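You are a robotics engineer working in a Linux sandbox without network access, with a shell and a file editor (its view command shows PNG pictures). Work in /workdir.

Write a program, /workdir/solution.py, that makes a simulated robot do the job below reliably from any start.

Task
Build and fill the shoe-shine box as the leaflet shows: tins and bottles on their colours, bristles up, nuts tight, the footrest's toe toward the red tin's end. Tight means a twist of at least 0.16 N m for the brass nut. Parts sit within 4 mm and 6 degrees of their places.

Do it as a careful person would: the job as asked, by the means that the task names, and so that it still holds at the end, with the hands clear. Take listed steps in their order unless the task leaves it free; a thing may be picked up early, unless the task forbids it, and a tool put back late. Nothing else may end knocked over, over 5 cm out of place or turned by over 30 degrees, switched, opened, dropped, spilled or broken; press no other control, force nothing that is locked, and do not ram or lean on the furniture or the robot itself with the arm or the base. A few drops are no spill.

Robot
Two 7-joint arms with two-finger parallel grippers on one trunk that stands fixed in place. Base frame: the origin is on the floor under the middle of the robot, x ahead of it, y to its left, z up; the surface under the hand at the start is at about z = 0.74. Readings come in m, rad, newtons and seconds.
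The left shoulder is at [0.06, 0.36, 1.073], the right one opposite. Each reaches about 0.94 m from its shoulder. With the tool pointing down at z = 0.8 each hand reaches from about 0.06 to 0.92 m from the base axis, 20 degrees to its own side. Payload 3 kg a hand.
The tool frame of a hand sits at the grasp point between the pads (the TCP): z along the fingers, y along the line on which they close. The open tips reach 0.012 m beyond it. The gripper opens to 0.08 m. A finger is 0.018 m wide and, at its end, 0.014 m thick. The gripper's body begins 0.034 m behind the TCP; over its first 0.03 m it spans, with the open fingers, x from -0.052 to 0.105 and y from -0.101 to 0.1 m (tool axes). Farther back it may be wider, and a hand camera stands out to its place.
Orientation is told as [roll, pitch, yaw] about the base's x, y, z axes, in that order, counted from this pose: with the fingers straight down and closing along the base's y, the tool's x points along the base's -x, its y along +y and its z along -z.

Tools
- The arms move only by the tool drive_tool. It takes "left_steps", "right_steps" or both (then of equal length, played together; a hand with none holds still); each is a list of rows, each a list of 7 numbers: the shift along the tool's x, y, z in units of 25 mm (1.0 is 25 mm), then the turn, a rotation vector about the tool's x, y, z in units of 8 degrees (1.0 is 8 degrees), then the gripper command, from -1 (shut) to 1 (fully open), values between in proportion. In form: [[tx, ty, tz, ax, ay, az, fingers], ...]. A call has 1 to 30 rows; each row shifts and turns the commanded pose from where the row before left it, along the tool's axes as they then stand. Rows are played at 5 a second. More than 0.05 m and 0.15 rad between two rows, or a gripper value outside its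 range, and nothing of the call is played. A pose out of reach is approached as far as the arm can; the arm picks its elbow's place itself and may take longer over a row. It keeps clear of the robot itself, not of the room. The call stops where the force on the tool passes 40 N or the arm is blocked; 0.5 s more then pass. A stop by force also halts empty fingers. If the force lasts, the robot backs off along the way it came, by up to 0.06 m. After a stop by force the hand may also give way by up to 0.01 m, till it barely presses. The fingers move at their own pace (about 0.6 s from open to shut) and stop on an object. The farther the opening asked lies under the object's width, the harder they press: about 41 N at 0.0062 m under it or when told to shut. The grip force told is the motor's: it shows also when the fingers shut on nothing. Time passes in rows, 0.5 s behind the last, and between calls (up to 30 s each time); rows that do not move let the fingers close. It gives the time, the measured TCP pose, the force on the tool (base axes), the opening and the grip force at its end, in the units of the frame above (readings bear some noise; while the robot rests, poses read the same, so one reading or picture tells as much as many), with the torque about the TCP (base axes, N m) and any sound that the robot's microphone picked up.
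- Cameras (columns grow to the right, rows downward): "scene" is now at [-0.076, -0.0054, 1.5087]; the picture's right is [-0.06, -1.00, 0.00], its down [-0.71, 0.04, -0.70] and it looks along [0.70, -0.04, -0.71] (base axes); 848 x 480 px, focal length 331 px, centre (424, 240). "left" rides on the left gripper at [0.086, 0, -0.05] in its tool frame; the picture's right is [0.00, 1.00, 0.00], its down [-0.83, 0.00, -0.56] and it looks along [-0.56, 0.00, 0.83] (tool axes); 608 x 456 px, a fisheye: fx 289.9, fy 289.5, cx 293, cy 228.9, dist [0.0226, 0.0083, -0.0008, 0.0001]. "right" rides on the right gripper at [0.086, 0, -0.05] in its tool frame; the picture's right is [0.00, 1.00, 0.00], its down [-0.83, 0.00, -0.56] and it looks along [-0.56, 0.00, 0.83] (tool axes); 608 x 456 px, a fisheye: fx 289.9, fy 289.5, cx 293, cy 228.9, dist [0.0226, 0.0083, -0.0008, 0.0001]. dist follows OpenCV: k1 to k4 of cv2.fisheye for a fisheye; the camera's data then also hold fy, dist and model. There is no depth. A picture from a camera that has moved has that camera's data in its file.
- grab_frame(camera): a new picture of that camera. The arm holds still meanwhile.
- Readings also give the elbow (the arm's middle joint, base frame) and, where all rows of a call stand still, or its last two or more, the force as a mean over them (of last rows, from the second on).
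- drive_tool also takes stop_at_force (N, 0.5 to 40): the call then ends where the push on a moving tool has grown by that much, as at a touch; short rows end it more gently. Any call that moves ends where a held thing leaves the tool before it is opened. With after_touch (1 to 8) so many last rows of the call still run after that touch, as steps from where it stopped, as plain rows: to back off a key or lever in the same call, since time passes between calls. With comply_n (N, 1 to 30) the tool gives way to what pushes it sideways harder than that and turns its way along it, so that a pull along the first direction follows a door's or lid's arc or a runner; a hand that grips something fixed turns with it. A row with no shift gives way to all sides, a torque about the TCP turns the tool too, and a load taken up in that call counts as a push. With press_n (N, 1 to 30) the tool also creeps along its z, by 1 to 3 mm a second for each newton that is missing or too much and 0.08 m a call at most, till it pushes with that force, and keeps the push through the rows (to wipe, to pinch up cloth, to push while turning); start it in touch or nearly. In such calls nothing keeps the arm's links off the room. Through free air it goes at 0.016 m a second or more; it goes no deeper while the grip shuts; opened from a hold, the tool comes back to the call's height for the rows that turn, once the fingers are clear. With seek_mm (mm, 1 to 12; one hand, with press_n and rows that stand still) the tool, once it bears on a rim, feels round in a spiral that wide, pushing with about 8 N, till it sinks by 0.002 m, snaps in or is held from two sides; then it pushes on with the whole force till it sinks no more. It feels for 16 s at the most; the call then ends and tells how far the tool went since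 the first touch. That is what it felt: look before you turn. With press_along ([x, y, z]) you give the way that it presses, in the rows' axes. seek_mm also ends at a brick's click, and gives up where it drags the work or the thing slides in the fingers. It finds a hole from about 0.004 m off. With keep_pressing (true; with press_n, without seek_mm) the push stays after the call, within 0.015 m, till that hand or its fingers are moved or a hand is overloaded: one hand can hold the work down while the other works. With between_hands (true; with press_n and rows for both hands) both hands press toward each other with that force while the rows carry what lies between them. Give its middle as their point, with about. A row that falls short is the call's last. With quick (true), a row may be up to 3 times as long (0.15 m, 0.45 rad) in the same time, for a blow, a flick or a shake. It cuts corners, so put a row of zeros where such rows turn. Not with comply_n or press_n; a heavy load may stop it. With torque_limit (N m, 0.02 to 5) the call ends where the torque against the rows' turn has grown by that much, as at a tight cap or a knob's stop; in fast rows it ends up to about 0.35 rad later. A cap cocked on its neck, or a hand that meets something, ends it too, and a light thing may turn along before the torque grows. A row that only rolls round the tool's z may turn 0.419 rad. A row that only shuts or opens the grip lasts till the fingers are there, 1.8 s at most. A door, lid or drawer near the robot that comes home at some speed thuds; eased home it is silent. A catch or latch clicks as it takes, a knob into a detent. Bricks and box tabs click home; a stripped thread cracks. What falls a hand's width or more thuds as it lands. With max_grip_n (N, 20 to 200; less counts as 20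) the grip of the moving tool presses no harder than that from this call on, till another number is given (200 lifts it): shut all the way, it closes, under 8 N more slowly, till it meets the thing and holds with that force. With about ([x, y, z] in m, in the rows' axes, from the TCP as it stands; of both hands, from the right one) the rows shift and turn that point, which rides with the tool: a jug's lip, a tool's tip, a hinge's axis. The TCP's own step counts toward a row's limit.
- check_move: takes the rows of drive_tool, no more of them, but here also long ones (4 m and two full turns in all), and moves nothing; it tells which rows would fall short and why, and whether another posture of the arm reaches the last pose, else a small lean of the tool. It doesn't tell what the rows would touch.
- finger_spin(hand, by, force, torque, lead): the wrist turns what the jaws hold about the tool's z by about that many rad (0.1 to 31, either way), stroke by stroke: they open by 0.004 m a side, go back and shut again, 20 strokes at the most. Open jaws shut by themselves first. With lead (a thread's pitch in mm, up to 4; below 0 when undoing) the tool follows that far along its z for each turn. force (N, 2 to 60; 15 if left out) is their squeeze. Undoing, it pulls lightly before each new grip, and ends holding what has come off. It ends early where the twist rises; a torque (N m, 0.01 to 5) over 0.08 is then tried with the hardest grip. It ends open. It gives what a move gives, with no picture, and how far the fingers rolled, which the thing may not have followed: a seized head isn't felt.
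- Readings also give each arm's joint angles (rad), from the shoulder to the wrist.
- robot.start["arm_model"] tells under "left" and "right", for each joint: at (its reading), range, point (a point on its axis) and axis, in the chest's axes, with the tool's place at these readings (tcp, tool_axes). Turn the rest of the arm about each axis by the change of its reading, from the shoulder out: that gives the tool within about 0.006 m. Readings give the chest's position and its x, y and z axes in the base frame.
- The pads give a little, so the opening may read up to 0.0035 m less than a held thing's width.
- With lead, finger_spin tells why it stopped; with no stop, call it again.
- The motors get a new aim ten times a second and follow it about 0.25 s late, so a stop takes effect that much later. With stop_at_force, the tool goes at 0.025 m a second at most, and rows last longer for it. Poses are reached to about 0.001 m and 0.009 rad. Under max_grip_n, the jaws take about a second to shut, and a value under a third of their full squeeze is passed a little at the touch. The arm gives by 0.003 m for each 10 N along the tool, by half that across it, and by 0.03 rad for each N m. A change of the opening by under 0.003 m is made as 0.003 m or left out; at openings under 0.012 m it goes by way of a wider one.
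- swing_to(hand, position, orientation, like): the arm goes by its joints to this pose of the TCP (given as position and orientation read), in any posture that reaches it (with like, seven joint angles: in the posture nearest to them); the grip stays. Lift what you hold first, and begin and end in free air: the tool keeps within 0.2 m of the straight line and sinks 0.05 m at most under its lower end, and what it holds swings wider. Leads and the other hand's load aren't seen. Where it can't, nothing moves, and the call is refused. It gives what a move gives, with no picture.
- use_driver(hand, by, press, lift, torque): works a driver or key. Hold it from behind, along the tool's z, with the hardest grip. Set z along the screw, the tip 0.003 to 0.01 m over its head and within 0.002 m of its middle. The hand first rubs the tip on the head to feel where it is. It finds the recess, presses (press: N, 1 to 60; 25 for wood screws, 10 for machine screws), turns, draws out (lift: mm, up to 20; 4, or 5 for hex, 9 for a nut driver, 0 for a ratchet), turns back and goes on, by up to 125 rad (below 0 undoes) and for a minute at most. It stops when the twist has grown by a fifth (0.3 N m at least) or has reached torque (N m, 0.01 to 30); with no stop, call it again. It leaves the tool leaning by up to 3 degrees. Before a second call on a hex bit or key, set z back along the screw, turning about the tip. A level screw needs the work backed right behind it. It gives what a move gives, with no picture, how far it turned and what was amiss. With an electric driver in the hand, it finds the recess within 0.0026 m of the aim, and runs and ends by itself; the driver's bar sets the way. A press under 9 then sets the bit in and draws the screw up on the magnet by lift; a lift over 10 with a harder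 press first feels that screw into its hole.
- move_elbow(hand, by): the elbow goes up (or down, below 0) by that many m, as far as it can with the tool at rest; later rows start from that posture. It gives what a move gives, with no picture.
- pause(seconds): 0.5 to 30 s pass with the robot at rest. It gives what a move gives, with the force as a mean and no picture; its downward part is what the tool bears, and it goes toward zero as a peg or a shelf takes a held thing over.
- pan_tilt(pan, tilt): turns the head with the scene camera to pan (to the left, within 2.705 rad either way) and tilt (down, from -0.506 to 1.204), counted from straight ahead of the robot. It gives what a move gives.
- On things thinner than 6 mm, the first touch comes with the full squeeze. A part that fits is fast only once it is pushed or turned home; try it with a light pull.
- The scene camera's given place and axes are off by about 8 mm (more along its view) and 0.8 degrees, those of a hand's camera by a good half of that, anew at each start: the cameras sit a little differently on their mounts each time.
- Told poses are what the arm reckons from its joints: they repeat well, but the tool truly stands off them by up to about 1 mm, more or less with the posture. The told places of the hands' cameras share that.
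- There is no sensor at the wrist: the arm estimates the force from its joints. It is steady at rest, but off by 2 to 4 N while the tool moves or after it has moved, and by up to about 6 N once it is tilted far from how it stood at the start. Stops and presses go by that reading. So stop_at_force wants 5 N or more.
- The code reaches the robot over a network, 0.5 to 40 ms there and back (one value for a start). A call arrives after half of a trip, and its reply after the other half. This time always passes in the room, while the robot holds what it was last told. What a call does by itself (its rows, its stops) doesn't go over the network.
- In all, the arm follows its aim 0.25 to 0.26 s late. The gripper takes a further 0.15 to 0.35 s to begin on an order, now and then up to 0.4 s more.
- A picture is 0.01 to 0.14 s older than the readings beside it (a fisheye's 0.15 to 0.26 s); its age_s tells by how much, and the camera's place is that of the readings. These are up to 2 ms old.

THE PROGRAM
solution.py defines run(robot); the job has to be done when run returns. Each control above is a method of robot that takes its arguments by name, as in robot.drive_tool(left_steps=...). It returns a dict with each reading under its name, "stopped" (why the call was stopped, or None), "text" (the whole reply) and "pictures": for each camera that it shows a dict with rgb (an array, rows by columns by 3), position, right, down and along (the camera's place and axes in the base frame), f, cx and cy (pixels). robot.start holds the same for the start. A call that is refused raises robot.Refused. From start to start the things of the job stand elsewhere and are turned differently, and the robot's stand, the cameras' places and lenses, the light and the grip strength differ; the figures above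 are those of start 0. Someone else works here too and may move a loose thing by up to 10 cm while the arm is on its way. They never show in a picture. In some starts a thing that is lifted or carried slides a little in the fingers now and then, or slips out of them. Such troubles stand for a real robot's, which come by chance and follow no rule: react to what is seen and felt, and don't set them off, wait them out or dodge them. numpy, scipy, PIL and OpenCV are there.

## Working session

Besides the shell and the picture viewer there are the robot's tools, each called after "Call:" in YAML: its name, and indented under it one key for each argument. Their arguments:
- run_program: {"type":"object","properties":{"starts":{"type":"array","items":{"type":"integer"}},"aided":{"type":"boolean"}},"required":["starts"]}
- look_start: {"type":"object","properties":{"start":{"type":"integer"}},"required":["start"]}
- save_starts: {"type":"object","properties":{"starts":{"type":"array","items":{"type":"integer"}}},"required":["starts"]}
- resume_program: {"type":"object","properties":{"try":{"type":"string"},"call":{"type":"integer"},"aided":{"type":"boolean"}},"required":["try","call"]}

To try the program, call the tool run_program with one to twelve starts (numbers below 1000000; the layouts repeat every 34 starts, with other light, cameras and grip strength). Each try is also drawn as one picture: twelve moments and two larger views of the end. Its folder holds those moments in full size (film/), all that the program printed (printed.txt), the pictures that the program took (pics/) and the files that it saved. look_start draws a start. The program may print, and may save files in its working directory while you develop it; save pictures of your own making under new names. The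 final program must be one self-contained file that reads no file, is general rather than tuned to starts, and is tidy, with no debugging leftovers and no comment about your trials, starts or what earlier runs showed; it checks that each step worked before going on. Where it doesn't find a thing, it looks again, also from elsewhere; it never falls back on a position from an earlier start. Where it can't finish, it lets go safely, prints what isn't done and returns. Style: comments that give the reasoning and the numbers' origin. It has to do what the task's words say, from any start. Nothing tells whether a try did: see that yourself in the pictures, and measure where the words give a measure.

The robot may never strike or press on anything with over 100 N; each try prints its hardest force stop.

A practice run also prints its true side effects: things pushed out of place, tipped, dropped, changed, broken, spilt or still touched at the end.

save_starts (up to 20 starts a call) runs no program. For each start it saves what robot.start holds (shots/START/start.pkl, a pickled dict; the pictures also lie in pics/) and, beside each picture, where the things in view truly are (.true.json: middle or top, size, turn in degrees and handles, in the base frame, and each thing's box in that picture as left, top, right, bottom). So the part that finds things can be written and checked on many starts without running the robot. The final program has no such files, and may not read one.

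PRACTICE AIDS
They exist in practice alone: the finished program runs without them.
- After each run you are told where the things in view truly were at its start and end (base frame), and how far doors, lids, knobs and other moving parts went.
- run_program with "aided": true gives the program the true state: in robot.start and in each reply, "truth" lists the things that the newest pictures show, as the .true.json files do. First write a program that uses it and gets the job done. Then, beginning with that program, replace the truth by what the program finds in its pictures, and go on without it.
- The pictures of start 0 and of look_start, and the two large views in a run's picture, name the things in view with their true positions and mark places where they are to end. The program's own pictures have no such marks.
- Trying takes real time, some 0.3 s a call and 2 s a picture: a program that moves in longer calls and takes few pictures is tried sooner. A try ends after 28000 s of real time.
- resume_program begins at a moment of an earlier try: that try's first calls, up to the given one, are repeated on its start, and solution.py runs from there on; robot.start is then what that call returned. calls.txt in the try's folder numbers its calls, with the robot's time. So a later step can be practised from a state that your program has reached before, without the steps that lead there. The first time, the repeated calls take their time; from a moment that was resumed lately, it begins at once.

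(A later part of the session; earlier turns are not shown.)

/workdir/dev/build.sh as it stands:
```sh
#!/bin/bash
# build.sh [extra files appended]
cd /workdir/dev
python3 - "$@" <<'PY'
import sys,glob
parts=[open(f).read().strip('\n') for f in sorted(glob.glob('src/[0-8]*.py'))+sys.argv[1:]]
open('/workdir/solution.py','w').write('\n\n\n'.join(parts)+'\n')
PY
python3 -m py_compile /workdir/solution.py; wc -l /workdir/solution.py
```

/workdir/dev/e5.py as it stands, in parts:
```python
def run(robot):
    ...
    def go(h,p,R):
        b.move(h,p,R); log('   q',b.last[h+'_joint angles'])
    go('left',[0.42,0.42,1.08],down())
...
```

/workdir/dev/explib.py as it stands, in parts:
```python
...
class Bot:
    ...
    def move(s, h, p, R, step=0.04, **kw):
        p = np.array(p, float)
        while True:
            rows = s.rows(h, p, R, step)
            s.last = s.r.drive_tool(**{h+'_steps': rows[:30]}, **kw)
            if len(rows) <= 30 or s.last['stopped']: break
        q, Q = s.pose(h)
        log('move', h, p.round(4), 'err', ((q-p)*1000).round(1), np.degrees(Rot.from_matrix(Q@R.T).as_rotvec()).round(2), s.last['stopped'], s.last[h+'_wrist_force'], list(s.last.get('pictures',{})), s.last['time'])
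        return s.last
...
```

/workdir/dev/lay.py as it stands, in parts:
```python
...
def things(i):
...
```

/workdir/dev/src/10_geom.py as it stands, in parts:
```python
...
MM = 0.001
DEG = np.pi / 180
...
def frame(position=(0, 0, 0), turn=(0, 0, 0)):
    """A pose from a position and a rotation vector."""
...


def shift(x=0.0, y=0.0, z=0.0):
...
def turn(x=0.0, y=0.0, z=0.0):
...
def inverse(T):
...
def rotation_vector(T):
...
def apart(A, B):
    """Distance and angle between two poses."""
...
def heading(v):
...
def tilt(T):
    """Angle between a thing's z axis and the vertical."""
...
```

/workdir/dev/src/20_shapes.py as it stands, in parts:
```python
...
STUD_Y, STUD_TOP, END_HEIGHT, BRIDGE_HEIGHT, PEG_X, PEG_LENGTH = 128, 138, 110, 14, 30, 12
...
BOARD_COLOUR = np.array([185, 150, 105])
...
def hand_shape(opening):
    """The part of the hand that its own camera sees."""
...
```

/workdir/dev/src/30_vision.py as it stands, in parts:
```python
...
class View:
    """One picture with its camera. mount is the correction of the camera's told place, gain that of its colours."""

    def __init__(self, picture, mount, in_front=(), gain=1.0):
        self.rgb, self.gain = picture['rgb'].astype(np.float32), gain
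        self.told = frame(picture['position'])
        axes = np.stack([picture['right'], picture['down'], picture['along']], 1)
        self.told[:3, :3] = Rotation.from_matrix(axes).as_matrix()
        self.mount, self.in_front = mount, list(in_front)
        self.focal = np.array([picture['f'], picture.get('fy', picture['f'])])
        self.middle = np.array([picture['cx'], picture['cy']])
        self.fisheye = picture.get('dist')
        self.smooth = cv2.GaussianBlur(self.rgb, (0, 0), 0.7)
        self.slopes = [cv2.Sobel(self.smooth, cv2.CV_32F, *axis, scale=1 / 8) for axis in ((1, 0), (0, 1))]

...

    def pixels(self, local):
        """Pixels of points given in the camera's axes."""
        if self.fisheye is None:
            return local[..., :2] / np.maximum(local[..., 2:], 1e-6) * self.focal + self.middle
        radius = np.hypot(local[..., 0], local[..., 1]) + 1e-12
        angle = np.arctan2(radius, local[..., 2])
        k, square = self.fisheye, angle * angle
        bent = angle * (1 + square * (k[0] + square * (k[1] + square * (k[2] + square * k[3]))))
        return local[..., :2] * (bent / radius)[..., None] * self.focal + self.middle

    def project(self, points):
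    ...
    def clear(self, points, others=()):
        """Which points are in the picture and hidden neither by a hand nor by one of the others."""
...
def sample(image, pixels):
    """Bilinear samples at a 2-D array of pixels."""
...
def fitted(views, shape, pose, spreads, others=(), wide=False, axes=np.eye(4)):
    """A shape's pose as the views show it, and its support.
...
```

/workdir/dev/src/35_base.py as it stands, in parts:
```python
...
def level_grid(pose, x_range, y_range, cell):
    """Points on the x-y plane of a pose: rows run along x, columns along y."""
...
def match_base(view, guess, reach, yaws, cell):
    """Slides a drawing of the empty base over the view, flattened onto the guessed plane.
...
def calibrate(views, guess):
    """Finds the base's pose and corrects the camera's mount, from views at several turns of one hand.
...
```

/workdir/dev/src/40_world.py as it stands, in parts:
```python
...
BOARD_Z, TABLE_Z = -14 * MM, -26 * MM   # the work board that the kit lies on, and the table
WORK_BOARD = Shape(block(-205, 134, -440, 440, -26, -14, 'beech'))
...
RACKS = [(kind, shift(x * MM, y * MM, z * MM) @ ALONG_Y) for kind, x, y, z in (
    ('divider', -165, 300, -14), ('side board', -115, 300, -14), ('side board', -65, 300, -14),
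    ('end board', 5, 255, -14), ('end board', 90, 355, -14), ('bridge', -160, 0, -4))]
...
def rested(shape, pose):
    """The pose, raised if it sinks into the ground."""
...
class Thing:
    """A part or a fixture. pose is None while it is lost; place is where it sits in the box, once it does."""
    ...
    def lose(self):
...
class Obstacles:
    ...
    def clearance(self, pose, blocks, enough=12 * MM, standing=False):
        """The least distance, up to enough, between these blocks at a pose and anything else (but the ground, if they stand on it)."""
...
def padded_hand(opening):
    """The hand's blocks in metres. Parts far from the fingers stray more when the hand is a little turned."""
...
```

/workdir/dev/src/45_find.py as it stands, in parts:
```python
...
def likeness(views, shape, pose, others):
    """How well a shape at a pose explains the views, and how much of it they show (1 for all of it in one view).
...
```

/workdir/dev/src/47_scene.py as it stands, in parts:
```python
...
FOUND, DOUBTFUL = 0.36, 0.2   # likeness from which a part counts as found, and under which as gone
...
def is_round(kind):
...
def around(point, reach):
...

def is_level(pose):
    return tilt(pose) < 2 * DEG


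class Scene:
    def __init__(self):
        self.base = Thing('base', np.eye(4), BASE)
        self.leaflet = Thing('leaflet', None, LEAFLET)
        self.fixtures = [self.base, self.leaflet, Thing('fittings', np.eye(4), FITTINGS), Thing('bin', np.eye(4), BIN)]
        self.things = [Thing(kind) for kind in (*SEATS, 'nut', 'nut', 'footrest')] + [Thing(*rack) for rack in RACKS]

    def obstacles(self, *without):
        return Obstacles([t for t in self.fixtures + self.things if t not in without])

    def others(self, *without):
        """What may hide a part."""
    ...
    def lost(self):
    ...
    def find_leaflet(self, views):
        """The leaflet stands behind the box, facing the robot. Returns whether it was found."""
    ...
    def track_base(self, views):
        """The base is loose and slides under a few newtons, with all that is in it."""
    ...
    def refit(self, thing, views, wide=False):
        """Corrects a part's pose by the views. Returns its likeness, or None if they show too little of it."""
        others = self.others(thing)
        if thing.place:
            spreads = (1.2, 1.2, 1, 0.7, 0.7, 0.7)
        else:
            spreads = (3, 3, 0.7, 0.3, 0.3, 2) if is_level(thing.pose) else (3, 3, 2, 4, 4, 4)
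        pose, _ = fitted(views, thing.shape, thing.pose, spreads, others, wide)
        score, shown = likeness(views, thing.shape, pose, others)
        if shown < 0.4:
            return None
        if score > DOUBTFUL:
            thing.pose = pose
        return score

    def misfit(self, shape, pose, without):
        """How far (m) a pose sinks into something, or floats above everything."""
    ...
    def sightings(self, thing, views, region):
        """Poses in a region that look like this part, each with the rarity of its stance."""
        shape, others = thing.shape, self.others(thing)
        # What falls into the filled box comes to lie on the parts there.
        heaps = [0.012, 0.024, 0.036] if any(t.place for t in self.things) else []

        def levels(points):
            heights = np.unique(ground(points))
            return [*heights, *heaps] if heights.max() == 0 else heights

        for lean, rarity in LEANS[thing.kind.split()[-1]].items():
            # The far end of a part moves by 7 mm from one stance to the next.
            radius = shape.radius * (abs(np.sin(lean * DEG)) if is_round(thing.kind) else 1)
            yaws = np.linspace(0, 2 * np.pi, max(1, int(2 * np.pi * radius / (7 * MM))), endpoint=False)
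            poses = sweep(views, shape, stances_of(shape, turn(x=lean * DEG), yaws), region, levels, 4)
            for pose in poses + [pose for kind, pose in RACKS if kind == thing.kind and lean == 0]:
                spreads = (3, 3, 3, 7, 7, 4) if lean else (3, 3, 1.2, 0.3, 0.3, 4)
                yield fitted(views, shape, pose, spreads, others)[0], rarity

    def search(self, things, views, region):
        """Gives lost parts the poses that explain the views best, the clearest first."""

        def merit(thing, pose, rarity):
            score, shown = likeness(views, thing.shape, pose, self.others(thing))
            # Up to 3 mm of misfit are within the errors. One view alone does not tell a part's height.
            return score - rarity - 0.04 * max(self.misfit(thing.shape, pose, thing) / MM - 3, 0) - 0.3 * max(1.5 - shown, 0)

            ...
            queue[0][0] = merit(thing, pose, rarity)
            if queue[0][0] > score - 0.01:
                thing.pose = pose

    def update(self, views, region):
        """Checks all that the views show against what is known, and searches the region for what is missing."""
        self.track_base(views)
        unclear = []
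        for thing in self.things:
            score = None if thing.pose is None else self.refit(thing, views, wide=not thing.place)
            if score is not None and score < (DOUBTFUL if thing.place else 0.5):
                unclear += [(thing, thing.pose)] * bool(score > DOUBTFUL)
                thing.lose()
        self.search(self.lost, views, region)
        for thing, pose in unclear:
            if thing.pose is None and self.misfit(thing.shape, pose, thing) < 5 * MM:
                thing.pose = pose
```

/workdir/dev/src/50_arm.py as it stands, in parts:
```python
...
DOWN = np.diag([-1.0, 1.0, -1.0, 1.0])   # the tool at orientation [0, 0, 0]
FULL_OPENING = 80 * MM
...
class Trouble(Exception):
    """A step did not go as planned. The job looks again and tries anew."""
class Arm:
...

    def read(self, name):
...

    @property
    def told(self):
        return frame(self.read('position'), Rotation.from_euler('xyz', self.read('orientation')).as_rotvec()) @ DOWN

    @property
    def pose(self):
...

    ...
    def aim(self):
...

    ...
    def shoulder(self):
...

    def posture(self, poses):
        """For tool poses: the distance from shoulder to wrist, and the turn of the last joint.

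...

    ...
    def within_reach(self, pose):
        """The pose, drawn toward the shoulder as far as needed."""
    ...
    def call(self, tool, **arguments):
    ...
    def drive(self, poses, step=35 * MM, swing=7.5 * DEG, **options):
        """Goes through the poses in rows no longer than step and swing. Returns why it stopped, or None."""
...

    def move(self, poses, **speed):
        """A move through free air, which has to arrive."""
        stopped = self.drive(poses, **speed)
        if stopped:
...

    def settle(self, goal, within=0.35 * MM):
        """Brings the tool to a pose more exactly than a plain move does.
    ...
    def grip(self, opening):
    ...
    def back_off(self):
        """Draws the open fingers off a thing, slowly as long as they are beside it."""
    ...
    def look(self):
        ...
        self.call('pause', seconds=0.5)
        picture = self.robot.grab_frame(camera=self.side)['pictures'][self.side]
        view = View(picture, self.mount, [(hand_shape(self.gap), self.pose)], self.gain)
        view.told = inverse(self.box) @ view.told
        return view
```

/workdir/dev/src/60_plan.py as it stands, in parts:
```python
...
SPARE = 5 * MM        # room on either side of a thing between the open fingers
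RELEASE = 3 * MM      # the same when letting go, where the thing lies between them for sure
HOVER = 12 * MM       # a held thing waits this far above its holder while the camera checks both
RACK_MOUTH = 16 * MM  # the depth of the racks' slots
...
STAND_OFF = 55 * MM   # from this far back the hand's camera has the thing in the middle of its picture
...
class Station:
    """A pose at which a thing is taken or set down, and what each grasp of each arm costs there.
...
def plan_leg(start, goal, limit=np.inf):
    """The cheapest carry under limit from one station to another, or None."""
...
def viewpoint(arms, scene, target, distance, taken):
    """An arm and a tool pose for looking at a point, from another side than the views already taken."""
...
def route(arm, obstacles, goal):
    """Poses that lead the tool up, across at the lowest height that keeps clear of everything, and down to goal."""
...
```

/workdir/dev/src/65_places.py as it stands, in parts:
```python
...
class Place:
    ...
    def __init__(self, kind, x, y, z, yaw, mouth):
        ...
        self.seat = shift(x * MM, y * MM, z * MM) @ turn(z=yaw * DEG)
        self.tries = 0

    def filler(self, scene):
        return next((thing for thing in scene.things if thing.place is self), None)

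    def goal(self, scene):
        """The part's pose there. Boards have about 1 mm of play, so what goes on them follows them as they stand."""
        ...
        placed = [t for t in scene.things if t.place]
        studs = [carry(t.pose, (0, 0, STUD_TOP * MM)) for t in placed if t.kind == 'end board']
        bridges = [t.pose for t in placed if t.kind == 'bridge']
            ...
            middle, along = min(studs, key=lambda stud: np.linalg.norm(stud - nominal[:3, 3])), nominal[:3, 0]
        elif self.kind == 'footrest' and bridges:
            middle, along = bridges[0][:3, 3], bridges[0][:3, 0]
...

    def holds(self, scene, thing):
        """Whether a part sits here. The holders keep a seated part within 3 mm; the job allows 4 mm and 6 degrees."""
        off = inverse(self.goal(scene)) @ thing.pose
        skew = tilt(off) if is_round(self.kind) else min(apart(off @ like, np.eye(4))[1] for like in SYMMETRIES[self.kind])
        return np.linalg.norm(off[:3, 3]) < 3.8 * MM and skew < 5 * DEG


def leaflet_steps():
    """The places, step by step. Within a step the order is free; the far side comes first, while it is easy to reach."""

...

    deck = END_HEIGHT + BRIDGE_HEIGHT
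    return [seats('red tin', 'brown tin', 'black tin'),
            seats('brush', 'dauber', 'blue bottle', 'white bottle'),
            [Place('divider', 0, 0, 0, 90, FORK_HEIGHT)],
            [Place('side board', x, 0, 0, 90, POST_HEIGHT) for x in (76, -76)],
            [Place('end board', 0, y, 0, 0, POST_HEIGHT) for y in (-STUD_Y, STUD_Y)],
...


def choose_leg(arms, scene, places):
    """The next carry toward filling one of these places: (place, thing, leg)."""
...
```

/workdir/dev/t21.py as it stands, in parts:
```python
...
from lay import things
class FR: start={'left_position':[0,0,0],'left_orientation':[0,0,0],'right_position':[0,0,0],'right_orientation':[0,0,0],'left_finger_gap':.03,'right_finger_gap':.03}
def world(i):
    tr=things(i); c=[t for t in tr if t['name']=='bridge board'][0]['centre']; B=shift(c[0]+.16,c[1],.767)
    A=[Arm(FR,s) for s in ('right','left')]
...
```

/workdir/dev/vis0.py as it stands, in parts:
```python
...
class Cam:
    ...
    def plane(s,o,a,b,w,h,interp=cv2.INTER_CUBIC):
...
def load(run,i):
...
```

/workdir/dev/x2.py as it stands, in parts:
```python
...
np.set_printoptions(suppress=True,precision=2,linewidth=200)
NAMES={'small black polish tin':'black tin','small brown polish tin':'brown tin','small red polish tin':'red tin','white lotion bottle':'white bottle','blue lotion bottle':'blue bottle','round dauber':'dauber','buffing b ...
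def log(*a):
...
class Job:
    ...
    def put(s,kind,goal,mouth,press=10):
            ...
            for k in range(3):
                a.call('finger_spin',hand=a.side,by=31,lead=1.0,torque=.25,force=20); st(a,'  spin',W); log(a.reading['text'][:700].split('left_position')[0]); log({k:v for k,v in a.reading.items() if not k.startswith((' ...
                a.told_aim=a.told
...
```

```bash
cd /workdir/dev; python3 - <<'EOF'
s=open('src/47_scene.py').read()
s=s.replace('''+ [Thing(*rack) for rack in RACKS]

''','''+ [Thing(*rack) for rack in RACKS]
        self.steps = leaflet_steps()
        self.places = [place for step in self.steps for place in step]

''',1)
s=s.replace('''        if score > DOUBTFUL:
            thing.pose = pose
        return score
''','''        if is_round(thing.kind):
            # No picture tells a round part's roll, so it keeps the one that its grasp was planned for.
            pose = pose @ turn(z=-heading((inverse(thing.pose) @ pose)[:2, 0]))
        if score > DOUBTFUL:
            thing.pose = rested(thing.shape, pose)
        return score
''')
s=s.replace('''        heaps = [0.012, 0.024, 0.036] if any(t.place for t in self.things) else []
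''','''        heaps = [0.012, 0.024, 0.036, 0.048] if any(t.place for t in self.things) else []
        heaps += [t.pose[2, 3] + BRIDGE_HEIGHT * MM for t in self.things if t.place and t.kind == 'bridge']
        # Holders keep a part at heights that the sweep does not try.
        held = [pose for kind, pose in RACKS if kind == thing.kind] + [
            shift(z=share * place.mouth) @ place.goal(self) for place in self.places for share in (0, 0.5) if place.kind == thing.kind]
''')
s=s.replace("for pose in poses + [pose for kind, pose in RACKS if kind == thing.kind and lean == 0]:","for pose in poses + held * (lean == 0):")
s=s.replace('''            if queue[0][0] > score - 0.01:
                thing.pose = pose
''','''            if queue[0][0] > score - 0.01:
                thing.pose = rested(thing.shape, pose)
''')
a=s.index("    def update(self")
s=s[:a]+'''    def update(self, views, region):
        """Checks what is known of a region against the views, and searches it for what is missing."""
        self.track_base(views)
        unclear = []
        for thing in self.things:
            if thing.pose is not None and within(thing.centre, region):
                score = self.refit(thing, views, wide=not thing.place)
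                if score is not None and score < (DOUBTFUL if thing.place else 0.5):
                    unclear += [(thing, thing.pose)] * bool(score > DOUBTFUL)
                    thing.lose()
        self.search(self.lost, views, region)
        for thing, pose in unclear:
            if thing.pose is None and self.misfit(thing.shape, pose, thing) < 5 * MM:
                thing.pose = pose
        self.take_stock()

    def take_stock(self):
        """Notes which parts sit in their places."""
        for place in self.places:
            sitting = [t for t in self.things if t.kind == place.kind and t.pose is not None and place.holds(self, t)]
            for thing in self.things:
                if thing.place is place or thing in sitting[:1]:
                    thing.place = place if thing in sitting[:1] else None
'''
s=s.replace('''def is_level(pose):''','''def within(point, region):
    return region[0] < point[0] < region[1] and region[2] < point[1] < region[3]


def is_level(pose):''')
open('src/47_scene.py','w').write(s)

s=open('src/30_vision.py').read()
s=s.replace('''    def pixels(self, local):''','''    def rebase(self, axes):
        """Expresses the view in new axes, which are given in the old ones."""
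        self.told = inverse(axes) @ self.told
        self.in_front = [(shape, inverse(axes) @ pose) for shape, pose in self.in_front]

    def pixels(self, local):''',1)
open('src/30_vision.py','w').write(s)
s=open('src/50_arm.py').read()
s=s.replace('''        view = View(picture, self.mount, [(hand_shape(self.gap), self.pose)], self.gain)
        view.told = inverse(self.box) @ view.told
        return view''','''        view = View(picture, self.mount, [(hand_shape(self.gap), self.told)], self.gain)
        view.rebase(self.box)
        if self.load:
            self.load.pose = self.pose @ self.hold
        return view''')
open('src/50_arm.py','w').write(s)
s=open('src/65_places.py').read()
s=s.replace('''        """Whether a part sits here. The holders keep a seated part within 3 mm; the job allows 4 mm and 6 degrees."""
        off = inverse(self.goal(scene)) @ thing.pose
''','''        """Whether a part sits here. The holders keep a seated part within 3 mm; the job allows 4 mm and 6 degrees."""
        off = inverse(self.goal(scene)) @ thing.pose
        if self.kind == 'nut' and not self.tight:
            # A nut is in place as soon as it is on its stud, however far up.
            off[2, 3] -= np.clip(off[2, 3], 0, self.mouth - 4 * MM)
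''')
s=s.replace("        self.tries = 0\n","        self.tries = 0\n        self.tight = False\n")
s=s.replace('''    def goal(self, scene):''','''    def is_done(self, scene):
        return self.filler(scene) is not None and (self.tight or self.kind != 'nut')

    def goal(self, scene):''',1)
open('src/65_places.py','w').write(s)
EOF
cat > src/70_job.py <<'EOF'
# ---------------------------------------------------------------------------
# The job
# ---------------------------------------------------------------------------

TRIES = 12           # carries and looks spent on one place before the job is given up
TWIST_TIGHT = 0.25   # N m; half as much again as the 0.16 that counts as tight
TOUCH, PUSH = 7, 15  # N; the force reading is off by up to 4 N while the arm moves
LOOSE_PARTS = (-0.245, 0.21, -0.57, -0.1)   # the work board's right end and the table round it
TABLE = (-0.27, 0.27, -0.6, 0.6)


def downward(x, y, z, yaw=0.0, pitch=0.0):
    return shift(x, y, z) @ turn(z=yaw) @ turn(y=pitch) @ DOWN


class Job:
    def __init__(self, robot):
        self.robot = robot
        self.arms = [Arm(robot, side) for side in ('right', 'left')]
        self.scene = Scene()

    # -- Looking ------------------------------------------------------------

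    def spot_base(self):
        """The base's pose in the robot's axes, to about 3 cm, from the head camera."""
        best = (-1.0, None)
        for head in (None, (0.0, 0.85), (0.3, 0.8), (-0.3, 0.8)):
            if head:
                self.robot.pan_tilt(pan=head[0], tilt=head[1])
            self.robot.pause(seconds=0.5)
            view = View(self.robot.grab_frame(camera='scene')['pictures']['scene'], np.eye(4))
            # The table is at 0.74 m, and the hands reach it from about 0.45 to 0.95 m ahead.
            found = match_base(view, shift(0.7, 0, 0.74 - TABLE_Z), 0.25, np.arange(-20, 21, 5) * DEG, 4 * MM)
            best = max(best, found, key=lambda found: found[0])
            if best[0] > 0.4:
                break
        return best[1]

    def calibrate_arm(self, arm, guess):
        """Looks at the base from four sides, which fixes the arm's pose of the box and its camera's errors."""
        for turned in (0, 20 * DEG, -20 * DEG):
            arm.box, arm.mount = guess, np.eye(4)
            reach, outward = np.linalg.norm(arm.shoulder[:2]), heading(-arm.shoulder)
            views = []
            for yaw, pitch, back, height in ((0, -10, 0.14, 0.17), (75, 10, 0.09, 0.2), (0, 22, 0.1, 0.2), (-75, 10, 0.09, 0.2)):
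                # A hand that leans toward the robot reaches less far.
                back = max(back, reach - (0.66 if pitch > 15 else 0.74))
                pose = turn(z=outward + turned) @ downward(-back, 0, height, yaw * DEG - turned, pitch * DEG)
                arm.move([shift(z=60 * MM) @ pose, pose] if not views else [pose])
                views.append(arm.look())
            base, support = calibrate(views, np.eye(4))
            if support > 0.33:
                break
        else:
            raise Trouble('the base was not found')
        arm.box = guess @ base
        for view in views:
            view.rebase(base)
        # Most of the work board's two ends is bare, so their median colour is the board's.
        board = np.vstack([level_grid(shift(z=BOARD_Z), (-0.195, 0.125), ends, 8 * MM).reshape(-1, 3)
                           for ends in ((-0.43, -0.16), (0.16, 0.43))])
        colours = [sample(view.smooth, view.project(board)[None])[0][view.clear(board, self.scene.others())] for view in views]
        arm.gain = BOARD_COLOUR / np.median(np.vstack(colours), 0)
        return views

    def survey(self):
        """Finds the base, the leaflet and the loose parts."""
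        for arm in self.arms:
            arm.move([arm.park])
        guess, views = self.spot_base(), []
        for arm in self.arms[::-1]:
            views += self.calibrate_arm(arm, guess)
            if arm.side == 'left':
                arm.move([arm.park])
        if not self.scene.find_leaflet(views):
            # Unseen, it is taken to stand as near as it can, right behind the work board.
            self.scene.leaflet.pose = shift(WORK_BOARD.high[0], 0, TABLE_Z)
        arm, views = self.arms[0], []
        for x, y, pitch in ((-0.13, -0.25, 15), (-0.13, -0.41, 15), (0, -0.41, 0), (0, -0.25, 0)):
            self.go(arm, arm.within_reach(downward(x, y, 0.2, 0, pitch * DEG)))
            views.append(arm.look())
        self.scene.search(self.scene.lost, views, LOOSE_PARTS)

    def review(self, point, reach, distance):
        """Looks at a spot from three sides and brings the scene up to date there."""
        views = []
        for _ in range(3):
            arm, pose = viewpoint(sorted(self.arms, key=lambda arm: arm.is_parked), self.scene, point, distance, views)
            if arm:
                arm.opening = FULL_OPENING
                self.go(arm, pose)
                views.append(arm.look())
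        if views:
            self.scene.update(views, around(point, reach))
        for thing in self.scene.things:
            if thing.pose is not None and np.linalg.norm(thing.centre - point) < 60 * MM and distance < 0.22:
                thing.sure = True

    def hunt(self, thing):
        """Looks for a lost part where it was seen last, and then all over the table."""
        spots = [np.array([x, y, BOARD_Z]) for x in (-0.13, 0.13) for y in np.arange(-0.48, 0.5, 0.24)]
        if thing.last_seen is not None:
            last = thing.last_seen * (1, 1, 0)
            spots = [last] + sorted(spots, key=lambda spot: np.linalg.norm(spot - last))
        for spot in spots:
            if thing.pose is None:
                self.review(spot, 0.145, 0.27)
        if thing.pose is None:
            raise Trouble(f'a {thing.kind} was not found')

    # -- Carrying -----------------------------------------------------------

    def go(self, arm, goal):
        """Takes a hand to a pose through free air, after the other one has made room."""
        obstacles = self.scene.obstacles(arm.load)
        for other in self.arms:
            if other is not arm and not other.is_parked:
                other.move(route(other, obstacles, other.park))
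        arm.move(route(arm, obstacles, goal), step=25 * MM if arm.load else 35 * MM)

    def approach(self, thing, leg):
        """Brings the open hand before a thing and looks. Returns the tool's pose for the grasp, or None if the plan no longer fits."""
        arm, scene = leg.arm, self.scene
        grasp = inverse(thing.pose) @ leg.start @ leg.grasp.pose
        planned = thing.pose @ grasp
        arm.opening = min(leg.grasp.width + 2 * SPARE, FULL_OPENING)
        self.go(arm, arm.within_reach(planned @ shift(z=-STAND_OFF)))
        view = arm.look()
        for other in scene.things:
            if other is thing or (other.pose is not None and not other.place and np.linalg.norm(other.centre - planned[:3, 3]) < 0.13):
                score = scene.refit(other, [view], wide=other is thing)
                if score is not None and score < (FOUND if other is thing else DOUBTFUL) and not other.sure:
                    self.review(other.centre, 0.125, 0.21)
                    return None
        tool = thing.pose @ grasp
        room = scene.obstacles(thing).clearance(tool, padded_hand(arm.opening))
        return tool if room > -1 * MM and apart(tool, planned)[0] < 6 * MM else None

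    def take(self, thing, leg, tool):
        arm, grasp = leg.arm, leg.grasp
        arm.settle(tool @ shift(z=-35 * MM), 0.8 * MM)
        stopped = arm.drive([tool], step=4 * MM, stop_at_force=TOUCH + 1)
        if stopped and apart(arm.pose, tool)[0] > 2.5 * MM:
            thing.sure = False
            raise Trouble(f'the fingers met something on their way to the {thing.kind}')
        arm.grip(0)
        # The pads give by up to 3.5 mm.
        if not -4 * MM < arm.gap - grasp.width < 2.5 * MM:
            thing.sure = False
            raise Trouble(f'the fingers shut to {arm.gap / MM:.1f} mm on the {thing.kind}')
        # The pads centre and square the thing; only what lies along them stays as the hand found it.
        off = inverse(arm.pose) @ tool
        arm.load, arm.hold = thing, frame(off[:3, 3] * (1, 0, 1), rotation_vector(off) * (0, 1, 0)) @ inverse(grasp.pose)
        thing.place, thing.sure = None, False
        arm.move([shift(z=30 * MM) @ arm.aim], step=8 * MM)

    def check_hold(self, arm):
        """Looks at the thing in the fingers, which may have slid, and at what it is to be set on."""
        view, scene, thing = arm.look(), self.scene, arm.load
        scene.track_base([view])
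        for other in scene.things:
            if other.place and other.kind in ('end board', 'bridge') and thing.kind in ('bridge', 'nut', 'footrest'):
                scene.refit(other, [view])
        # Between the pads it can only slide and turn in their plane, the tool's x-z plane.
        fits = [fitted([view], thing.shape, thing.pose, spreads, scene.others(thing), wide, arm.pose)
                for spreads, wide in (((1, 0.4, 0.7, 0.4, 0.7, 0.6), False), ((4, 0.5, 4, 0.5, 5, 1), True))]
        thing.pose, support = fits[int(fits[1][1] > fits[0][1] + 0.04)]
        arm.hold = inverse(arm.pose) @ thing.pose
        return support

    def lower(self, arm, goal, mouth, feel):
        """Lowers the held thing from over its holder's mouth. Returns how far above its seat it stays."""
        tool = goal @ inverse(arm.hold)

        def height():
            return arm.pose[2, 3] - tool[2, 3]

        arm.settle(shift(z=mouth + 5 * MM) @ tool)
        arm.drive([shift(z=-3 * MM) @ tool], step=2 * MM, stop_at_force=TOUCH)
        if feel and height() > mouth - 3 * MM:
            arm.drive([arm.aim] * 5, press_n=10, seek_mm=3, press_along=[float(v) for v in -arm.pose[2, :3]])
            arm.told_aim = arm.told
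        if SEATED < height() < mouth - 2 * MM and arm.load.kind != 'nut':
            arm.drive([shift(z=-height() - 4 * MM) @ arm.aim], step=2 * MM, stop_at_force=PUSH)
        return height()

    def let_go(self, arm, width):
        thing = arm.load
        thing.pose, arm.load = rested(thing.shape, arm.pose @ arm.hold), None
        # Under 12 mm the fingers would first open wider of their own accord.
        arm.grip(max(width + 2 * RELEASE, 12.5 * MM))
        arm.back_off()

    def set_in(self, arm, leg):
        """Sets the held thing into its place, with a new look and more feeling each time it catches on the rim."""
        place, scene = leg.place, self.scene
        like = inverse(place.goal(scene)) @ leg.goal
        for attempt in range(4):
            over = shift(z=place.mouth + HOVER) @ place.goal(scene) @ like @ inverse(arm.hold)
            if attempt:
                arm.move([shift(z=over[2, 3] - arm.aim[2, 3]) @ arm.aim, over], step=8 * MM)
            else:
                self.go(arm, over)
            self.check_hold(arm)
            height = self.lower(arm, place.goal(scene) @ like, place.mouth, feel=attempt > 0)
            # A nut comes to rest where its thread begins, half way down the stud's free end.
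            if height < (place.mouth - 4 * MM if place.kind == 'nut' else SEATED):
                return
        raise Trouble(f'the {place.kind} does not go into its place')

    def set_down(self, arm, pose):
        """Sets the held thing down outside the box."""
        self.go(arm, shift(z=RACK_MOUTH + HOVER) @ pose @ inverse(arm.hold))
        self.check_hold(arm)
        self.lower(arm, pose, RACK_MOUTH, feel=False)

    def carry(self, thing, leg):
        tool = self.approach(thing, leg)
        if tool is None:
            return
        arm, origin = leg.arm, tool @ inverse(leg.grasp.pose)
        self.take(thing, leg, tool)
        try:
            if leg.place:
                self.set_in(arm, leg)
            else:
                self.set_down(arm, leg.goal)
        except Trouble:
            if self.still_holds(arm):
                arm.move([shift(z=15 * MM) @ arm.aim], step=8 * MM)
                self.set_down(arm, origin)
                self.let_go(arm, leg.grasp.width)
            raise
        thing.place = leg.place
        if thing.kind == 'nut' and leg.place:
            thing.pose, arm.load = arm.pose @ arm.hold, None
            self.spin(arm, thing, leg.grasp)
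        else:
            self.let_go(arm, leg.grasp.width)
        self.confirm(arm, thing)

    def still_holds(self, arm):
        arm.call('pause', seconds=1)
        if arm.load and arm.gap < 2 * MM:
            arm.load.pose = arm.pose @ arm.hold
            arm.load.lose()
            arm.load = None
        return arm.load is not None

    def confirm(self, arm, thing):
        """Looks at a thing that the hand has just left."""
        view = arm.look()
        self.scene.track_base([view])
        score = self.scene.refit(thing, [view])
        if (score is not None and score < FOUND) or (thing.place and not thing.place.holds(self.scene, thing)):
            self.review(thing.centre, 0.1, 0.21)

    # -- The nuts -----------------------------------------------------------

    def spin(self, arm, nut, grasp):
        """Runs a nut down its stud, with the fingers round it, until its twist has twice reached the one for tight."""
        place, stops = nut.place, 0
        for _ in range(8):
            # The thread has a pitch of 1 mm.
            stopped = arm.call('finger_spin', hand=arm.side, by=31, lead=1, torque=TWIST_TIGHT, force=20)['stopped']
            arm.told_aim, arm.opening = arm.told, arm.gap
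            stops = stops + 1 if stopped and 'torque asked' in stopped else 0
            if stops == 2 or (stopped and not stops):
                break
            # The hand wanders by a millimetre as it turns.
            seat = place.goal(self.scene)[:3, 3]
            height = max(arm.pose[2, 3], seat[2] + grasp.pose[2, 3])
            arm.settle(downward(*seat[:2], height, heading((arm.pose @ DOWN)[:2, 0])), 0.5 * MM)
        place.tight = stops == 2
        if place.tight:
            nut.pose = place.goal(self.scene)
        arm.back_off()

    def tighten(self, place):
        """Takes hold of a nut that is on its stud already."""
        nut = place.filler(self.scene)
        station = Station(self.arms, self.scene.obstacles(nut), 'nut', nut.pose, square=True)
        leg = plan_leg(station, station)
        if not leg:
            raise Trouble('no hand reaches the nut')
        tool = self.approach(nut, leg)
        if tool is not None:
            leg.arm.settle(tool @ shift(z=-20 * MM))
            leg.arm.move([tool], step=4 * MM, stop_at_force=TOUCH)
            self.spin(leg.arm, nut, leg.grasp)
            self.confirm(leg.arm, nut)

    # -- The whole ----------------------------------------------------------

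    def advance(self, places):
        """Does the next thing that brings one of these places nearer to being done."""
        scene = self.scene
        if scene.lost:
            places[0].tries += 1
            return self.hunt(scene.lost[0])
        if places[0].filler(scene):
            places[0].tries += 1
            return self.tighten(places[0])
        place, thing, leg = choose_leg(self.arms, scene, places)
        place.tries += 1
        if not leg:
            parts = [t for t in scene.things if t.kind == place.kind and not t.place]
            place.tries += 2
            self.review(parts[place.tries % len(parts)].centre, 0.125, 0.21)
        elif not is_level(thing.pose) and not thing.sure:
            # One picture does not tell how a thing leans.
            self.review(thing.centre, 0.07, 0.19)
        else:
            self.carry(thing, leg)

    def recover(self):
        """Frees the hands after trouble. What one still holds is lowered onto whatever is under it."""
        for arm in self.arms:
            if not arm.is_parked:
                if self.still_holds(arm):
                    arm.drive([shift(z=-0.3) @ arm.aim], step=5 * MM, stop_at_force=TOUCH)
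                    thing = arm.load
                    self.let_go(arm, arm.gap)
                    thing.lose()
                else:
                    arm.grip(max(arm.opening, arm.gap + 2 * RELEASE))
                    arm.back_off()

    def undone(self):
        """The places of the first step that is not done."""
        steps = ([place for place in step if not place.is_done(self.scene)] for step in self.scene.steps)
        return next((places for places in steps if places), [])

    def build(self):
        while places := self.undone():
            if max(place.tries for place in places) > TRIES:
                return
            try:
                self.advance(places)
            except Trouble as trouble:
                print(f'Trying again: {trouble}.')
                self.recover()

    def finish(self):
        for arm in self.arms:
            if not arm.is_parked:
                arm.move(route(arm, self.scene.obstacles(), arm.park))


def run(robot):
    job = Job(robot)
    try:
        job.survey()
        job.build()
        job.finish()
    except Trouble as trouble:
        print(f'Stopped: {trouble}.')
    left = [place.kind for place in job.scene.places if not place.is_done(job.scene)]
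    print('Not done: ' + ', '.join(left) + '.' if left else 'The box is built and filled.')
EOF
python3 - <<'EOF'
s=open('/workdir/dev/src/70_job.py').read()
s=s.replace("LOOSE_PARTS =","SEATED = 3.5 * MM    # a part that stays higher than this has caught on something; the lowest rim is 6 mm high\nLOOSE_PARTS =",1)
open('/workdir/dev/src/70_job.py','w').write(s)
s=open('/workdir/dev/src/50_arm.py').read()
s=s.replace('''    def posture(self, poses):''','''    @property
    def is_parked(self):
        return apart(self.pose, self.park)[0] < 20 * MM

    def posture(self, poses):''',1)
s=s.replace('''    def move(self, poses, **speed):
        """A move through free air, which has to arrive."""
        stopped = self.drive(poses, **speed)''','''    def move(self, poses, **options):
        """A move through free air, which has to arrive."""
        stopped = self.drive(poses, **options)''')
open('/workdir/dev/src/50_arm.py','w').write(s)
EOF
cat > x3.py <<'EOF'
import pickle,time,traceback
np.set_printoptions(suppress=True,precision=1,linewidth=200)
NAMES={'small black polish tin':'black tin','small brown polish tin':'brown tin','small red polish tin':'red tin','white lotion bottle':'white bottle','blue lotion bottle':'blue bottle','round dauber':'dauber','buffing brush':'brush','bridge board':'bridge','cast footrest':'footrest','brass nut':'nut','pale divider':'divider','side board':'side board','end board':'end board'}
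D=dict(depth=0,t=0,n=0,calls=0,truth=None,job=None,tag='')
def log(*a):
    with open('log.txt','a') as f: print('%4d %6.1f'%(D['calls'],D['t']),' '*D['depth'],*a,file=f)
def ps(T): return '-' if T is None else '%s t%.1f y%.1f'%(T[:3,3]*1000,tilt(T)/DEG,heading(T[:2,0])/DEG)
def brief(a):
    if isinstance(a,Thing): return a.kind
    if isinstance(a,Place): return 'P:'+a.kind
    if isinstance(a,Arm): return a.side
    if isinstance(a,Leg): return '%s c%.1f g%s l%.0f %s'%(a.arm.side,a.cost,a.grasp.pose[:3,3]*1000,np.arctan2(-a.grasp.pose[0,2],-a.grasp.pose[2,2])/DEG,'place' if a.place else 'via '+ps(a.goal))
    if isinstance(a,np.ndarray): return ps(a) if a.shape==(4,4) else str(a*1000)
    if isinstance(a,list): return '[%s]'%','.join(brief(b) for b in a) if a and not isinstance(a[0],View) else ''
    if isinstance(a,float): return '%.4f'%a
    return '' if isinstance(a,Grasp) else str(a)
def wrap(cls,name,ret=False):
    f=getattr(cls,name)
    def g(self,*a,**k):
        log(name,*[brief(b) for b in a]); D['depth']+=1; D['tag']=name
        try: r=f(self,*a,**k)
        except Trouble as e: log('TROUBLE',name,str(e)[:300]); raise
        finally: D['depth']-=1
        if ret: log(' ->',brief(r))
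        return r
    setattr(cls,name,g)
for n in 'review hunt carry take set_down let_go confirm spin tighten recover finish'.split(): wrap(Job,n)
for n in 'approach lower'.split(): wrap(Job,n,True)
def terr(th):
    j=D['job']
    if not D['truth'] or th.pose is None or 'B' not in D: return ''
    c=[(carry(inverse(D['B']),t['centre']),t) for t in D['truth'] if NAMES.get(t['name'])==th.kind]
    if not c: return 'unseen'
    q,t=min(c,key=lambda e:np.linalg.norm(e[0]-th.centre)); return 'err%s T%s Y%s'%((th.centre-q)*1000,t.get('tilt'),t.get('yaw'))
class Spy:
    def __init__(s,r): s.r=r; s.start=r.start; s.Refused=r.Refused
    def __getattr__(s,name):
        def g(**k):
            r=getattr(s.r,name)(**k); D['calls']+=1; D['t']=r.get('time',D['t'])
            if name=='grab_frame' and r.get('truth'):
                D['truth']=r['truth']; c=[t for t in r['truth'] if t['name']=='bridge board']
                if c and 'B' not in D: D['B']=shift(c[0]['centre'][0]+.16,c[0]['centre'][1],.766)
            if r.get('stopped') or r.get('heard') or name=='finger_spin' or 'seek_mm' in k:
                h='left' if 'left_steps' in k or k.get('hand')=='left' else 'right'
                log('  *',name,{a:b for a,b in k.items() if not a.endswith('steps')},{a:b for a,b in r.items() if not a.startswith(('left_','right_','chest','truth','pictures','text','head','time'))},r.get(h+'_wrist_force'),r.get(h+'_finger_gap'))
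            return r
        return g
_look=Arm.look
def look(a):
    v=_look(a); D['n']+=1; sc=D['job'].scene
    ok,jpg=cv2.imencode('.png',v.rgb.astype(np.uint8))
    pickle.dump(dict(view={k:w for k,w in v.__dict__.items() if k not in('smooth','slopes','in_front','rgb')}|dict(mount=v.mount.copy()),png=jpg,tool=a.pose,gap=a.gap,things=[(t.kind,t.pose,bool(t.place)) for t in sc.things],base=sc.base.pose,leaflet=sc.leaflet.pose,hold=a.hold if a.load else None,load=a.load and sc.things.index(a.load),truth=D['truth'],B=D.get('B'),box=a.box),open('v_%03d.pkl'%D['n'],'wb'))
    log('look',D['n'],a.side,'gap %.1f'%(a.gap*1000),'q7 %.0f'%(a.read('joint angles')[6]/DEG),'miss %.1f %.1f'%(apart(a.pose,a.aim)[0]*1000,apart(a.pose,a.aim)[1]/DEG)); return v
Arm.look=look
_refit=Scene.refit
def refit(s,th,views,wide=False):
    old=th.pose; r=_refit(s,th,views,wide)
    log('refit',th.kind,'P' if th.place else '','None' if r is None else '%.2f d%s a%.1f'%(r,(th.centre-carry(old,th.shape.centre))*1000,apart(old,th.pose)[1]/DEG),terr(th) if r else ''); return r
Scene.refit=refit
_track=Scene.track_base
def track(s,views):
    r=_track(s,views); log('base %.2f'%r,s.base.pose[:3,3]*1000,rotation_vector(s.base.pose)/DEG); return r
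Scene.track_base=track
_search=Scene.search
def search(s,things,views,region):
    t0=time.time(); _search(s,things,views,region)
    for t in things: log('found',t.kind,ps(t.pose),'' if t.pose is None else '%.2f'%likeness(views,t.shape,t.pose,s.others(t))[0],terr(t))
    if things: log('search took %.0f'%(time.time()-t0),'leaflet',ps(s.leaflet.pose))
Scene.search=search
_hold=Job.check_hold
def hold(j,a):
    H=a.hold; r=_hold(j,a); d=a.hold@inverse(H)
    log('hold %.2f'%r,d[:3,3]*1000,rotation_vector(d)/DEG,terr(a.load)); return r
Job.check_hold=hold
_cal=Job.calibrate_arm
def cal(j,a,g):
    r=_cal(j,a,g); log('calibrated',a.side,a.box[:3,3]*1000,a.mount[:3,3]*1000,a.gain*100); return r
Job.calibrate_arm=cal
_init=Job.__init__
def init(j,robot):
    D['job']=j; _init(j,Spy(robot))
Job.__init__=init
_run=run
def run(robot):
    try: _run(robot)
    except Exception: log(traceback.format_exc()); raise
    sc=D['job'].scene; log('END',[(p.kind,p.tries) for p in sc.places if p.tries>1],[p.kind for p in sc.places if not p.is_done(sc)])
EOF
./build.sh x3.py
```

```text
1960 /workdir/solution.py
```

Call:
run_program:
  starts: [1,0,6,22]
  aided: true

```text
start 1: the program ran to its end; ended at 1403 s after 482 calls; force stops 0; side effects: none; picture: runs/013_start1/film.png
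truly, at the start (base frame, m): side board middle [0.54, 0.26, 0.773], turned -90.0 degrees; end board middle [0.66, 0.215, 0.821], turned -90.0 degrees; side board middle [0.59, 0.26, 0.773], turned -90.0 degrees; end board middle [0.745, 0.315, 0.821], turned -90.0 degrees; pale divider middle [0.49, 0.26, 0.768], turned -90.0 degrees; small black polish tin middle [0.633, -0.233, 0.763], turned 93.0 degrees; small brown polish tin middle [0.587, -0.343, 0.763], turned -94.0 degrees; small red polish tin middle [0.554, -0.425, 0.763], turned 47.0 degrees; white lotion bottle middle [0.489, -0.224, 0.791], turned -162.0 degrees; blue lotion bottle middle [0.74, -0.305, 0.791], turned -90.0 degrees; round dauber middle [0.785, -0.444, 0.781], turned -113.0 degrees; buffing brush middle [0.74, -0.415, 0.768], turned -90.0 degrees; bridge board middle [0.495, -0.04, 0.769], turned -90.0 degrees; cast footrest middle [0.655, -0.381, 0.778], turned -90.0 degrees; brass nut middle [0.503, -0.346, 0.76], turned -131.0 degrees; brass nut middle [0.49, -0.44, 0.763], turned -90.0 degrees
truly, at the end (base frame, m): side board middle [0.731, -0.039, 0.788], turned -90.0 degrees; end board middle [0.655, -0.169, 0.836], turned 0.0 degrees; side board middle [0.579, -0.04, 0.788], turned -90.0 degrees; end board middle [0.655, 0.088, 0.836], turned -1.0 degrees; pale divider middle [0.655, -0.04, 0.783], turned -91.0 degrees; small black polish tin middle [0.619, 0.032, 0.778], turned 102.0 degrees; small brown polish tin middle [0.618, -0.041, 0.778], turned -30.0 degrees; small red polish tin middle [0.618, -0.114, 0.778], turned 91.0 degrees; white lotion bottle middle [0.697, 0.048, 0.806], turned -153.0 degrees; blue lotion bottle middle [0.697, 0.0, 0.806], turned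 -55.0 degrees; round dauber middle [0.697, -0.041, 0.796], turned -80.0 degrees; buffing brush middle [0.692, -0.108, 0.783], turned -90.0 degrees; bridge board middle [0.655, -0.041, 0.884], turned -91.0 degrees; cast footrest middle [0.655, -0.042, 0.902], turned -90.0 degrees; brass nut middle [0.655, 0.088, 0.899], turned -82.0 degrees; brass nut middle [0.655, -0.169, 0.899], turned -18.0 degrees
The box is built and filled.

start 0: the program ran to its end; ended at 4226 s after 1347 calls; force stops 0; side effects: shirt basket tipped; shirt basket on the floor; shirt basket was pushed out of place; picture: runs/013_start0/film.png
truly, at the start (base frame, m): side board middle [0.54, 0.26, 0.773], turned -90.0 degrees; end board middle [0.66, 0.215, 0.821], turned -90.0 degrees; side board middle [0.59, 0.26, 0.773], turned -90.0 degrees; end board middle [0.745, 0.315, 0.821], turned -90.0 degrees; pale divider middle [0.49, 0.26, 0.768], turned -90.0 degrees; small black polish tin middle [0.565, -0.255, 0.763], turned -90.0 degrees; small brown polish tin middle [0.509, -0.332, 0.763], turned 161.0 degrees; small red polish tin middle [0.566, -0.46, 0.763], turned 140.0 degrees; white lotion bottle middle [0.633, -0.249, 0.791], turned -88.0 degrees; blue lotion bottle middle [0.722, -0.336, 0.791], turned 122.0 degrees; round dauber middle [0.839, -0.297, 0.75], turned 87.0 degrees; buffing brush middle [0.717, -0.429, 0.768], turned -88.0 degrees; bridge board middle [0.495, -0.04, 0.769], turned -90.0 degrees; cast footrest middle [0.655, -0.382, 0.778], turned -90.0 degrees; brass nut middle [0.496, -0.458, 0.76], turned -52.0 degrees; brass nut middle [0.486, -0.266, 0.76], turned -47.0 degrees
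truly, at the end (base frame, m): side board middle [0.728, 0.201, 0.788], turned -85.0 degrees; end board middle [0.665, 0.068, 0.836], turned 5.0 degrees; side board middle [0.577, 0.187, 0.788], turned -85.0 degrees; end board middle [0.641, 0.323, 0.836], turned 5.0 degrees; pale divider middle [0.653, 0.195, 0.783], turned -85.0 degrees; small black polish tin middle [0.609, 0.264, 0.778], turned -62.0 degrees; small brown polish tin middle [0.616, 0.191, 0.778], turned -162.0 degrees; small red polish tin middle [0.623, 0.119, 0.778], turned -180.0 degrees; white lotion bottle middle [0.686, 0.286, 0.806], turned -59.0 degrees; blue lotion bottle middle [0.69, 0.24, 0.806], turned 162.0 degrees; round dauber middle [0.694, 0.197, 0.796], turned -94.0 degrees; buffing brush middle [0.695, 0.131, 0.783], turned -85.0 degrees; bridge board middle [0.653, 0.195, 0.884], turned -84.0 degrees; cast footrest middle [0.659, -0.179, 0.778], turned -88.0 degrees; brass nut middle [0.502, -0.26, 0.76], turned -50.0 degrees; brass nut middle [0.665, 0.068, 0.899], turned -13.0 degrees
Trying again: a blue bottle was not found.
Trying again: a white bottle was not found.
Trying again: a white bottle was not found.
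Trying again: a blue bottle was not found.
Trying again: a blue bottle was not found.
Trying again: a blue bottle was not found.
Not done: red tin, brown tin, black tin, brush, blue bottle, white bottle, divider, side board, side board, end board, end board, bridge, nut, nut, footrest.

start 6: the program ran to its end; ended at 1686 s after 990 calls; force stops 0; side effects: none; picture: runs/013_start6/film.png
truly, at the start (base frame, m): side board middle [0.59, 0.16, 0.773], turned -90.0 degrees; end board middle [0.71, 0.115, 0.821], turned -90.0 degrees; side board middle [0.64, 0.16, 0.773], turned -90.0 degrees; end board middle [0.795, 0.215, 0.821], turned -90.0 degrees; pale divider middle [0.54, 0.16, 0.768], turned -90.0 degrees; small black polish tin middle [0.63, -0.336, 0.763], turned -37.0 degrees; small brown polish tin middle [0.615, -0.443, 0.763], turned -90.0 degrees; small red polish tin middle [0.589, -0.552, 0.763], turned -62.0 degrees; white lotion bottle middle [0.832, -0.311, 0.791], turned 85.0 degrees; blue lotion bottle middle [0.719, -0.563, 0.791], turned 83.0 degrees; round dauber middle [0.836, -0.571, 0.781], turned 12.0 degrees; buffing brush middle [0.8, -0.442, 0.768], turned -111.0 degrees; bridge board middle [0.545, -0.14, 0.769], turned -90.0 degrees; cast footrest middle [0.736, -0.453, 0.769], turned -92.0 degrees; brass nut middle [0.561, -0.366, 0.76], turned 7.0 degrees; brass nut middle [0.547, -0.425, 0.76], turned -3.0 degrees
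truly, at the end (base frame, m): side board middle [0.59, 0.195, 0.773], turned -90.0 degrees; end board middle [0.71, 0.115, 0.821], turned -90.0 degrees; side board middle [0.64, 0.16, 0.773], turned -90.0 degrees; end board middle [0.795, 0.215, 0.821], turned -90.0 degrees; pale divider middle [0.707, -0.138, 0.783], turned -90.0 degrees; small black polish tin middle [0.669, -0.066, 0.778], turned -11.0 degrees; small brown polish tin middle [0.669, -0.14, 0.778], turned -70.0 degrees; small red polish tin middle [0.67, -0.212, 0.778], turned -10.0 degrees; white lotion bottle middle [0.747, -0.051, 0.806], turned 150.0 degrees; blue lotion bottle middle [0.747, -0.097, 0.806], turned 134.0 degrees; round dauber middle [0.747, -0.14, 0.796], turned 121.0 degrees; buffing brush middle [0.743, -0.206, 0.783], turned -90.0 degrees; bridge board middle [0.545, -0.14, 0.769], turned -90.0 degrees; cast footrest middle [0.737, -0.453, 0.769], turned -92.0 degrees; brass nut middle [0.561, -0.366, 0.76], turned 7.0 degrees; brass nut middle [0.547, -0.425, 0.76], turned -3.0 degrees
Trying again: the side board does not go into its place.
Trying again: the side board does not go into its place.
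Trying again: the side board does not go into its place.
Trying again: the side board does not go into its place.
Trying again: the side board does not go into its place.
Trying again: the side board does not go into its place.
Trying again: the side board does not go into its place.
Trying again: the side board does not go into its place.
Trying again: the side board does not go into its place.
Trying again: the side board does not go into its place.
Trying again: the side board does not go into its place.
Not done: side board, side board, end board, end board, bridge, nut, nut, footrest.

start 22: the program ran to its end; ended at 1355 s after 558 calls; force stops 0; side effects: none; picture: runs/013_start22/film.png
truly, at the start (base frame, m): side board middle [0.64, 0.31, 0.773], turned -90.0 degrees; end board middle [0.76, 0.265, 0.821], turned -90.0 degrees; side board middle [0.69, 0.31, 0.773], turned -90.0 degrees; end board middle [0.845, 0.365, 0.821], turned -90.0 degrees; pale divider middle [0.59, 0.31, 0.768], turned -90.0 degrees; small black polish tin middle [0.867, -0.315, 0.763], turned 173.0 degrees; small brown polish tin middle [0.846, -0.396, 0.763], turned 50.0 degrees; small red polish tin middle [0.588, -0.26, 0.763], turned -100.0 degrees; white lotion bottle middle [0.772, -0.483, 0.754], turned 178.0 degrees; blue lotion bottle middle [0.821, -0.236, 0.791], turned 137.0 degrees; round dauber middle [0.709, -0.185, 0.781], turned -1.0 degrees; buffing brush middle [0.661, -0.44, 0.766], turned -153.0 degrees; bridge board middle [0.595, 0.01, 0.769], turned -90.0 degrees; cast footrest middle [0.755, -0.332, 0.778], turned -90.0 degrees; brass nut middle [0.667, -0.223, 0.76], turned 145.0 degrees; brass nut middle [0.667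, -0.354, 0.76], turned 13.0 degrees
truly, at the end (base frame, m): side board middle [0.831, 0.009, 0.788], turned -90.0 degrees; end board middle [0.755, -0.118, 0.836], turned 0.0 degrees; side board middle [0.679, 0.009, 0.788], turned -90.0 degrees; end board middle [0.755, 0.137, 0.836], turned 0.0 degrees; pale divider middle [0.755, 0.01, 0.783], turned -90.0 degrees; small black polish tin middle [0.719, 0.084, 0.778], turned 178.0 degrees; small brown polish tin middle [0.719, 0.011, 0.778], turned 75.0 degrees; small red polish tin middle [0.719, -0.063, 0.778], turned -84.0 degrees; white lotion bottle middle [0.797, 0.097, 0.806], turned -98.0 degrees; blue lotion bottle middle [0.796, 0.052, 0.806], turned 119.0 degrees; round dauber middle [0.796, 0.01, 0.796], turned 3.0 degrees; buffing brush middle [0.792, -0.057, 0.783], turned -90.0 degrees; bridge board middle [0.755, 0.009, 0.884], turned -90.0 degrees; cast footrest middle [0.755, 0.009, 0.902], turned -90.0 degrees; brass nut middle [0.755, 0.137, 0.899], turned 165.0 degrees; brass nut middle [0.756, -0.118, 0.899], turned 42.0 degrees
Trying again: the fingers shut to 0.0 mm on the nut.
The box is built and filled.
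```

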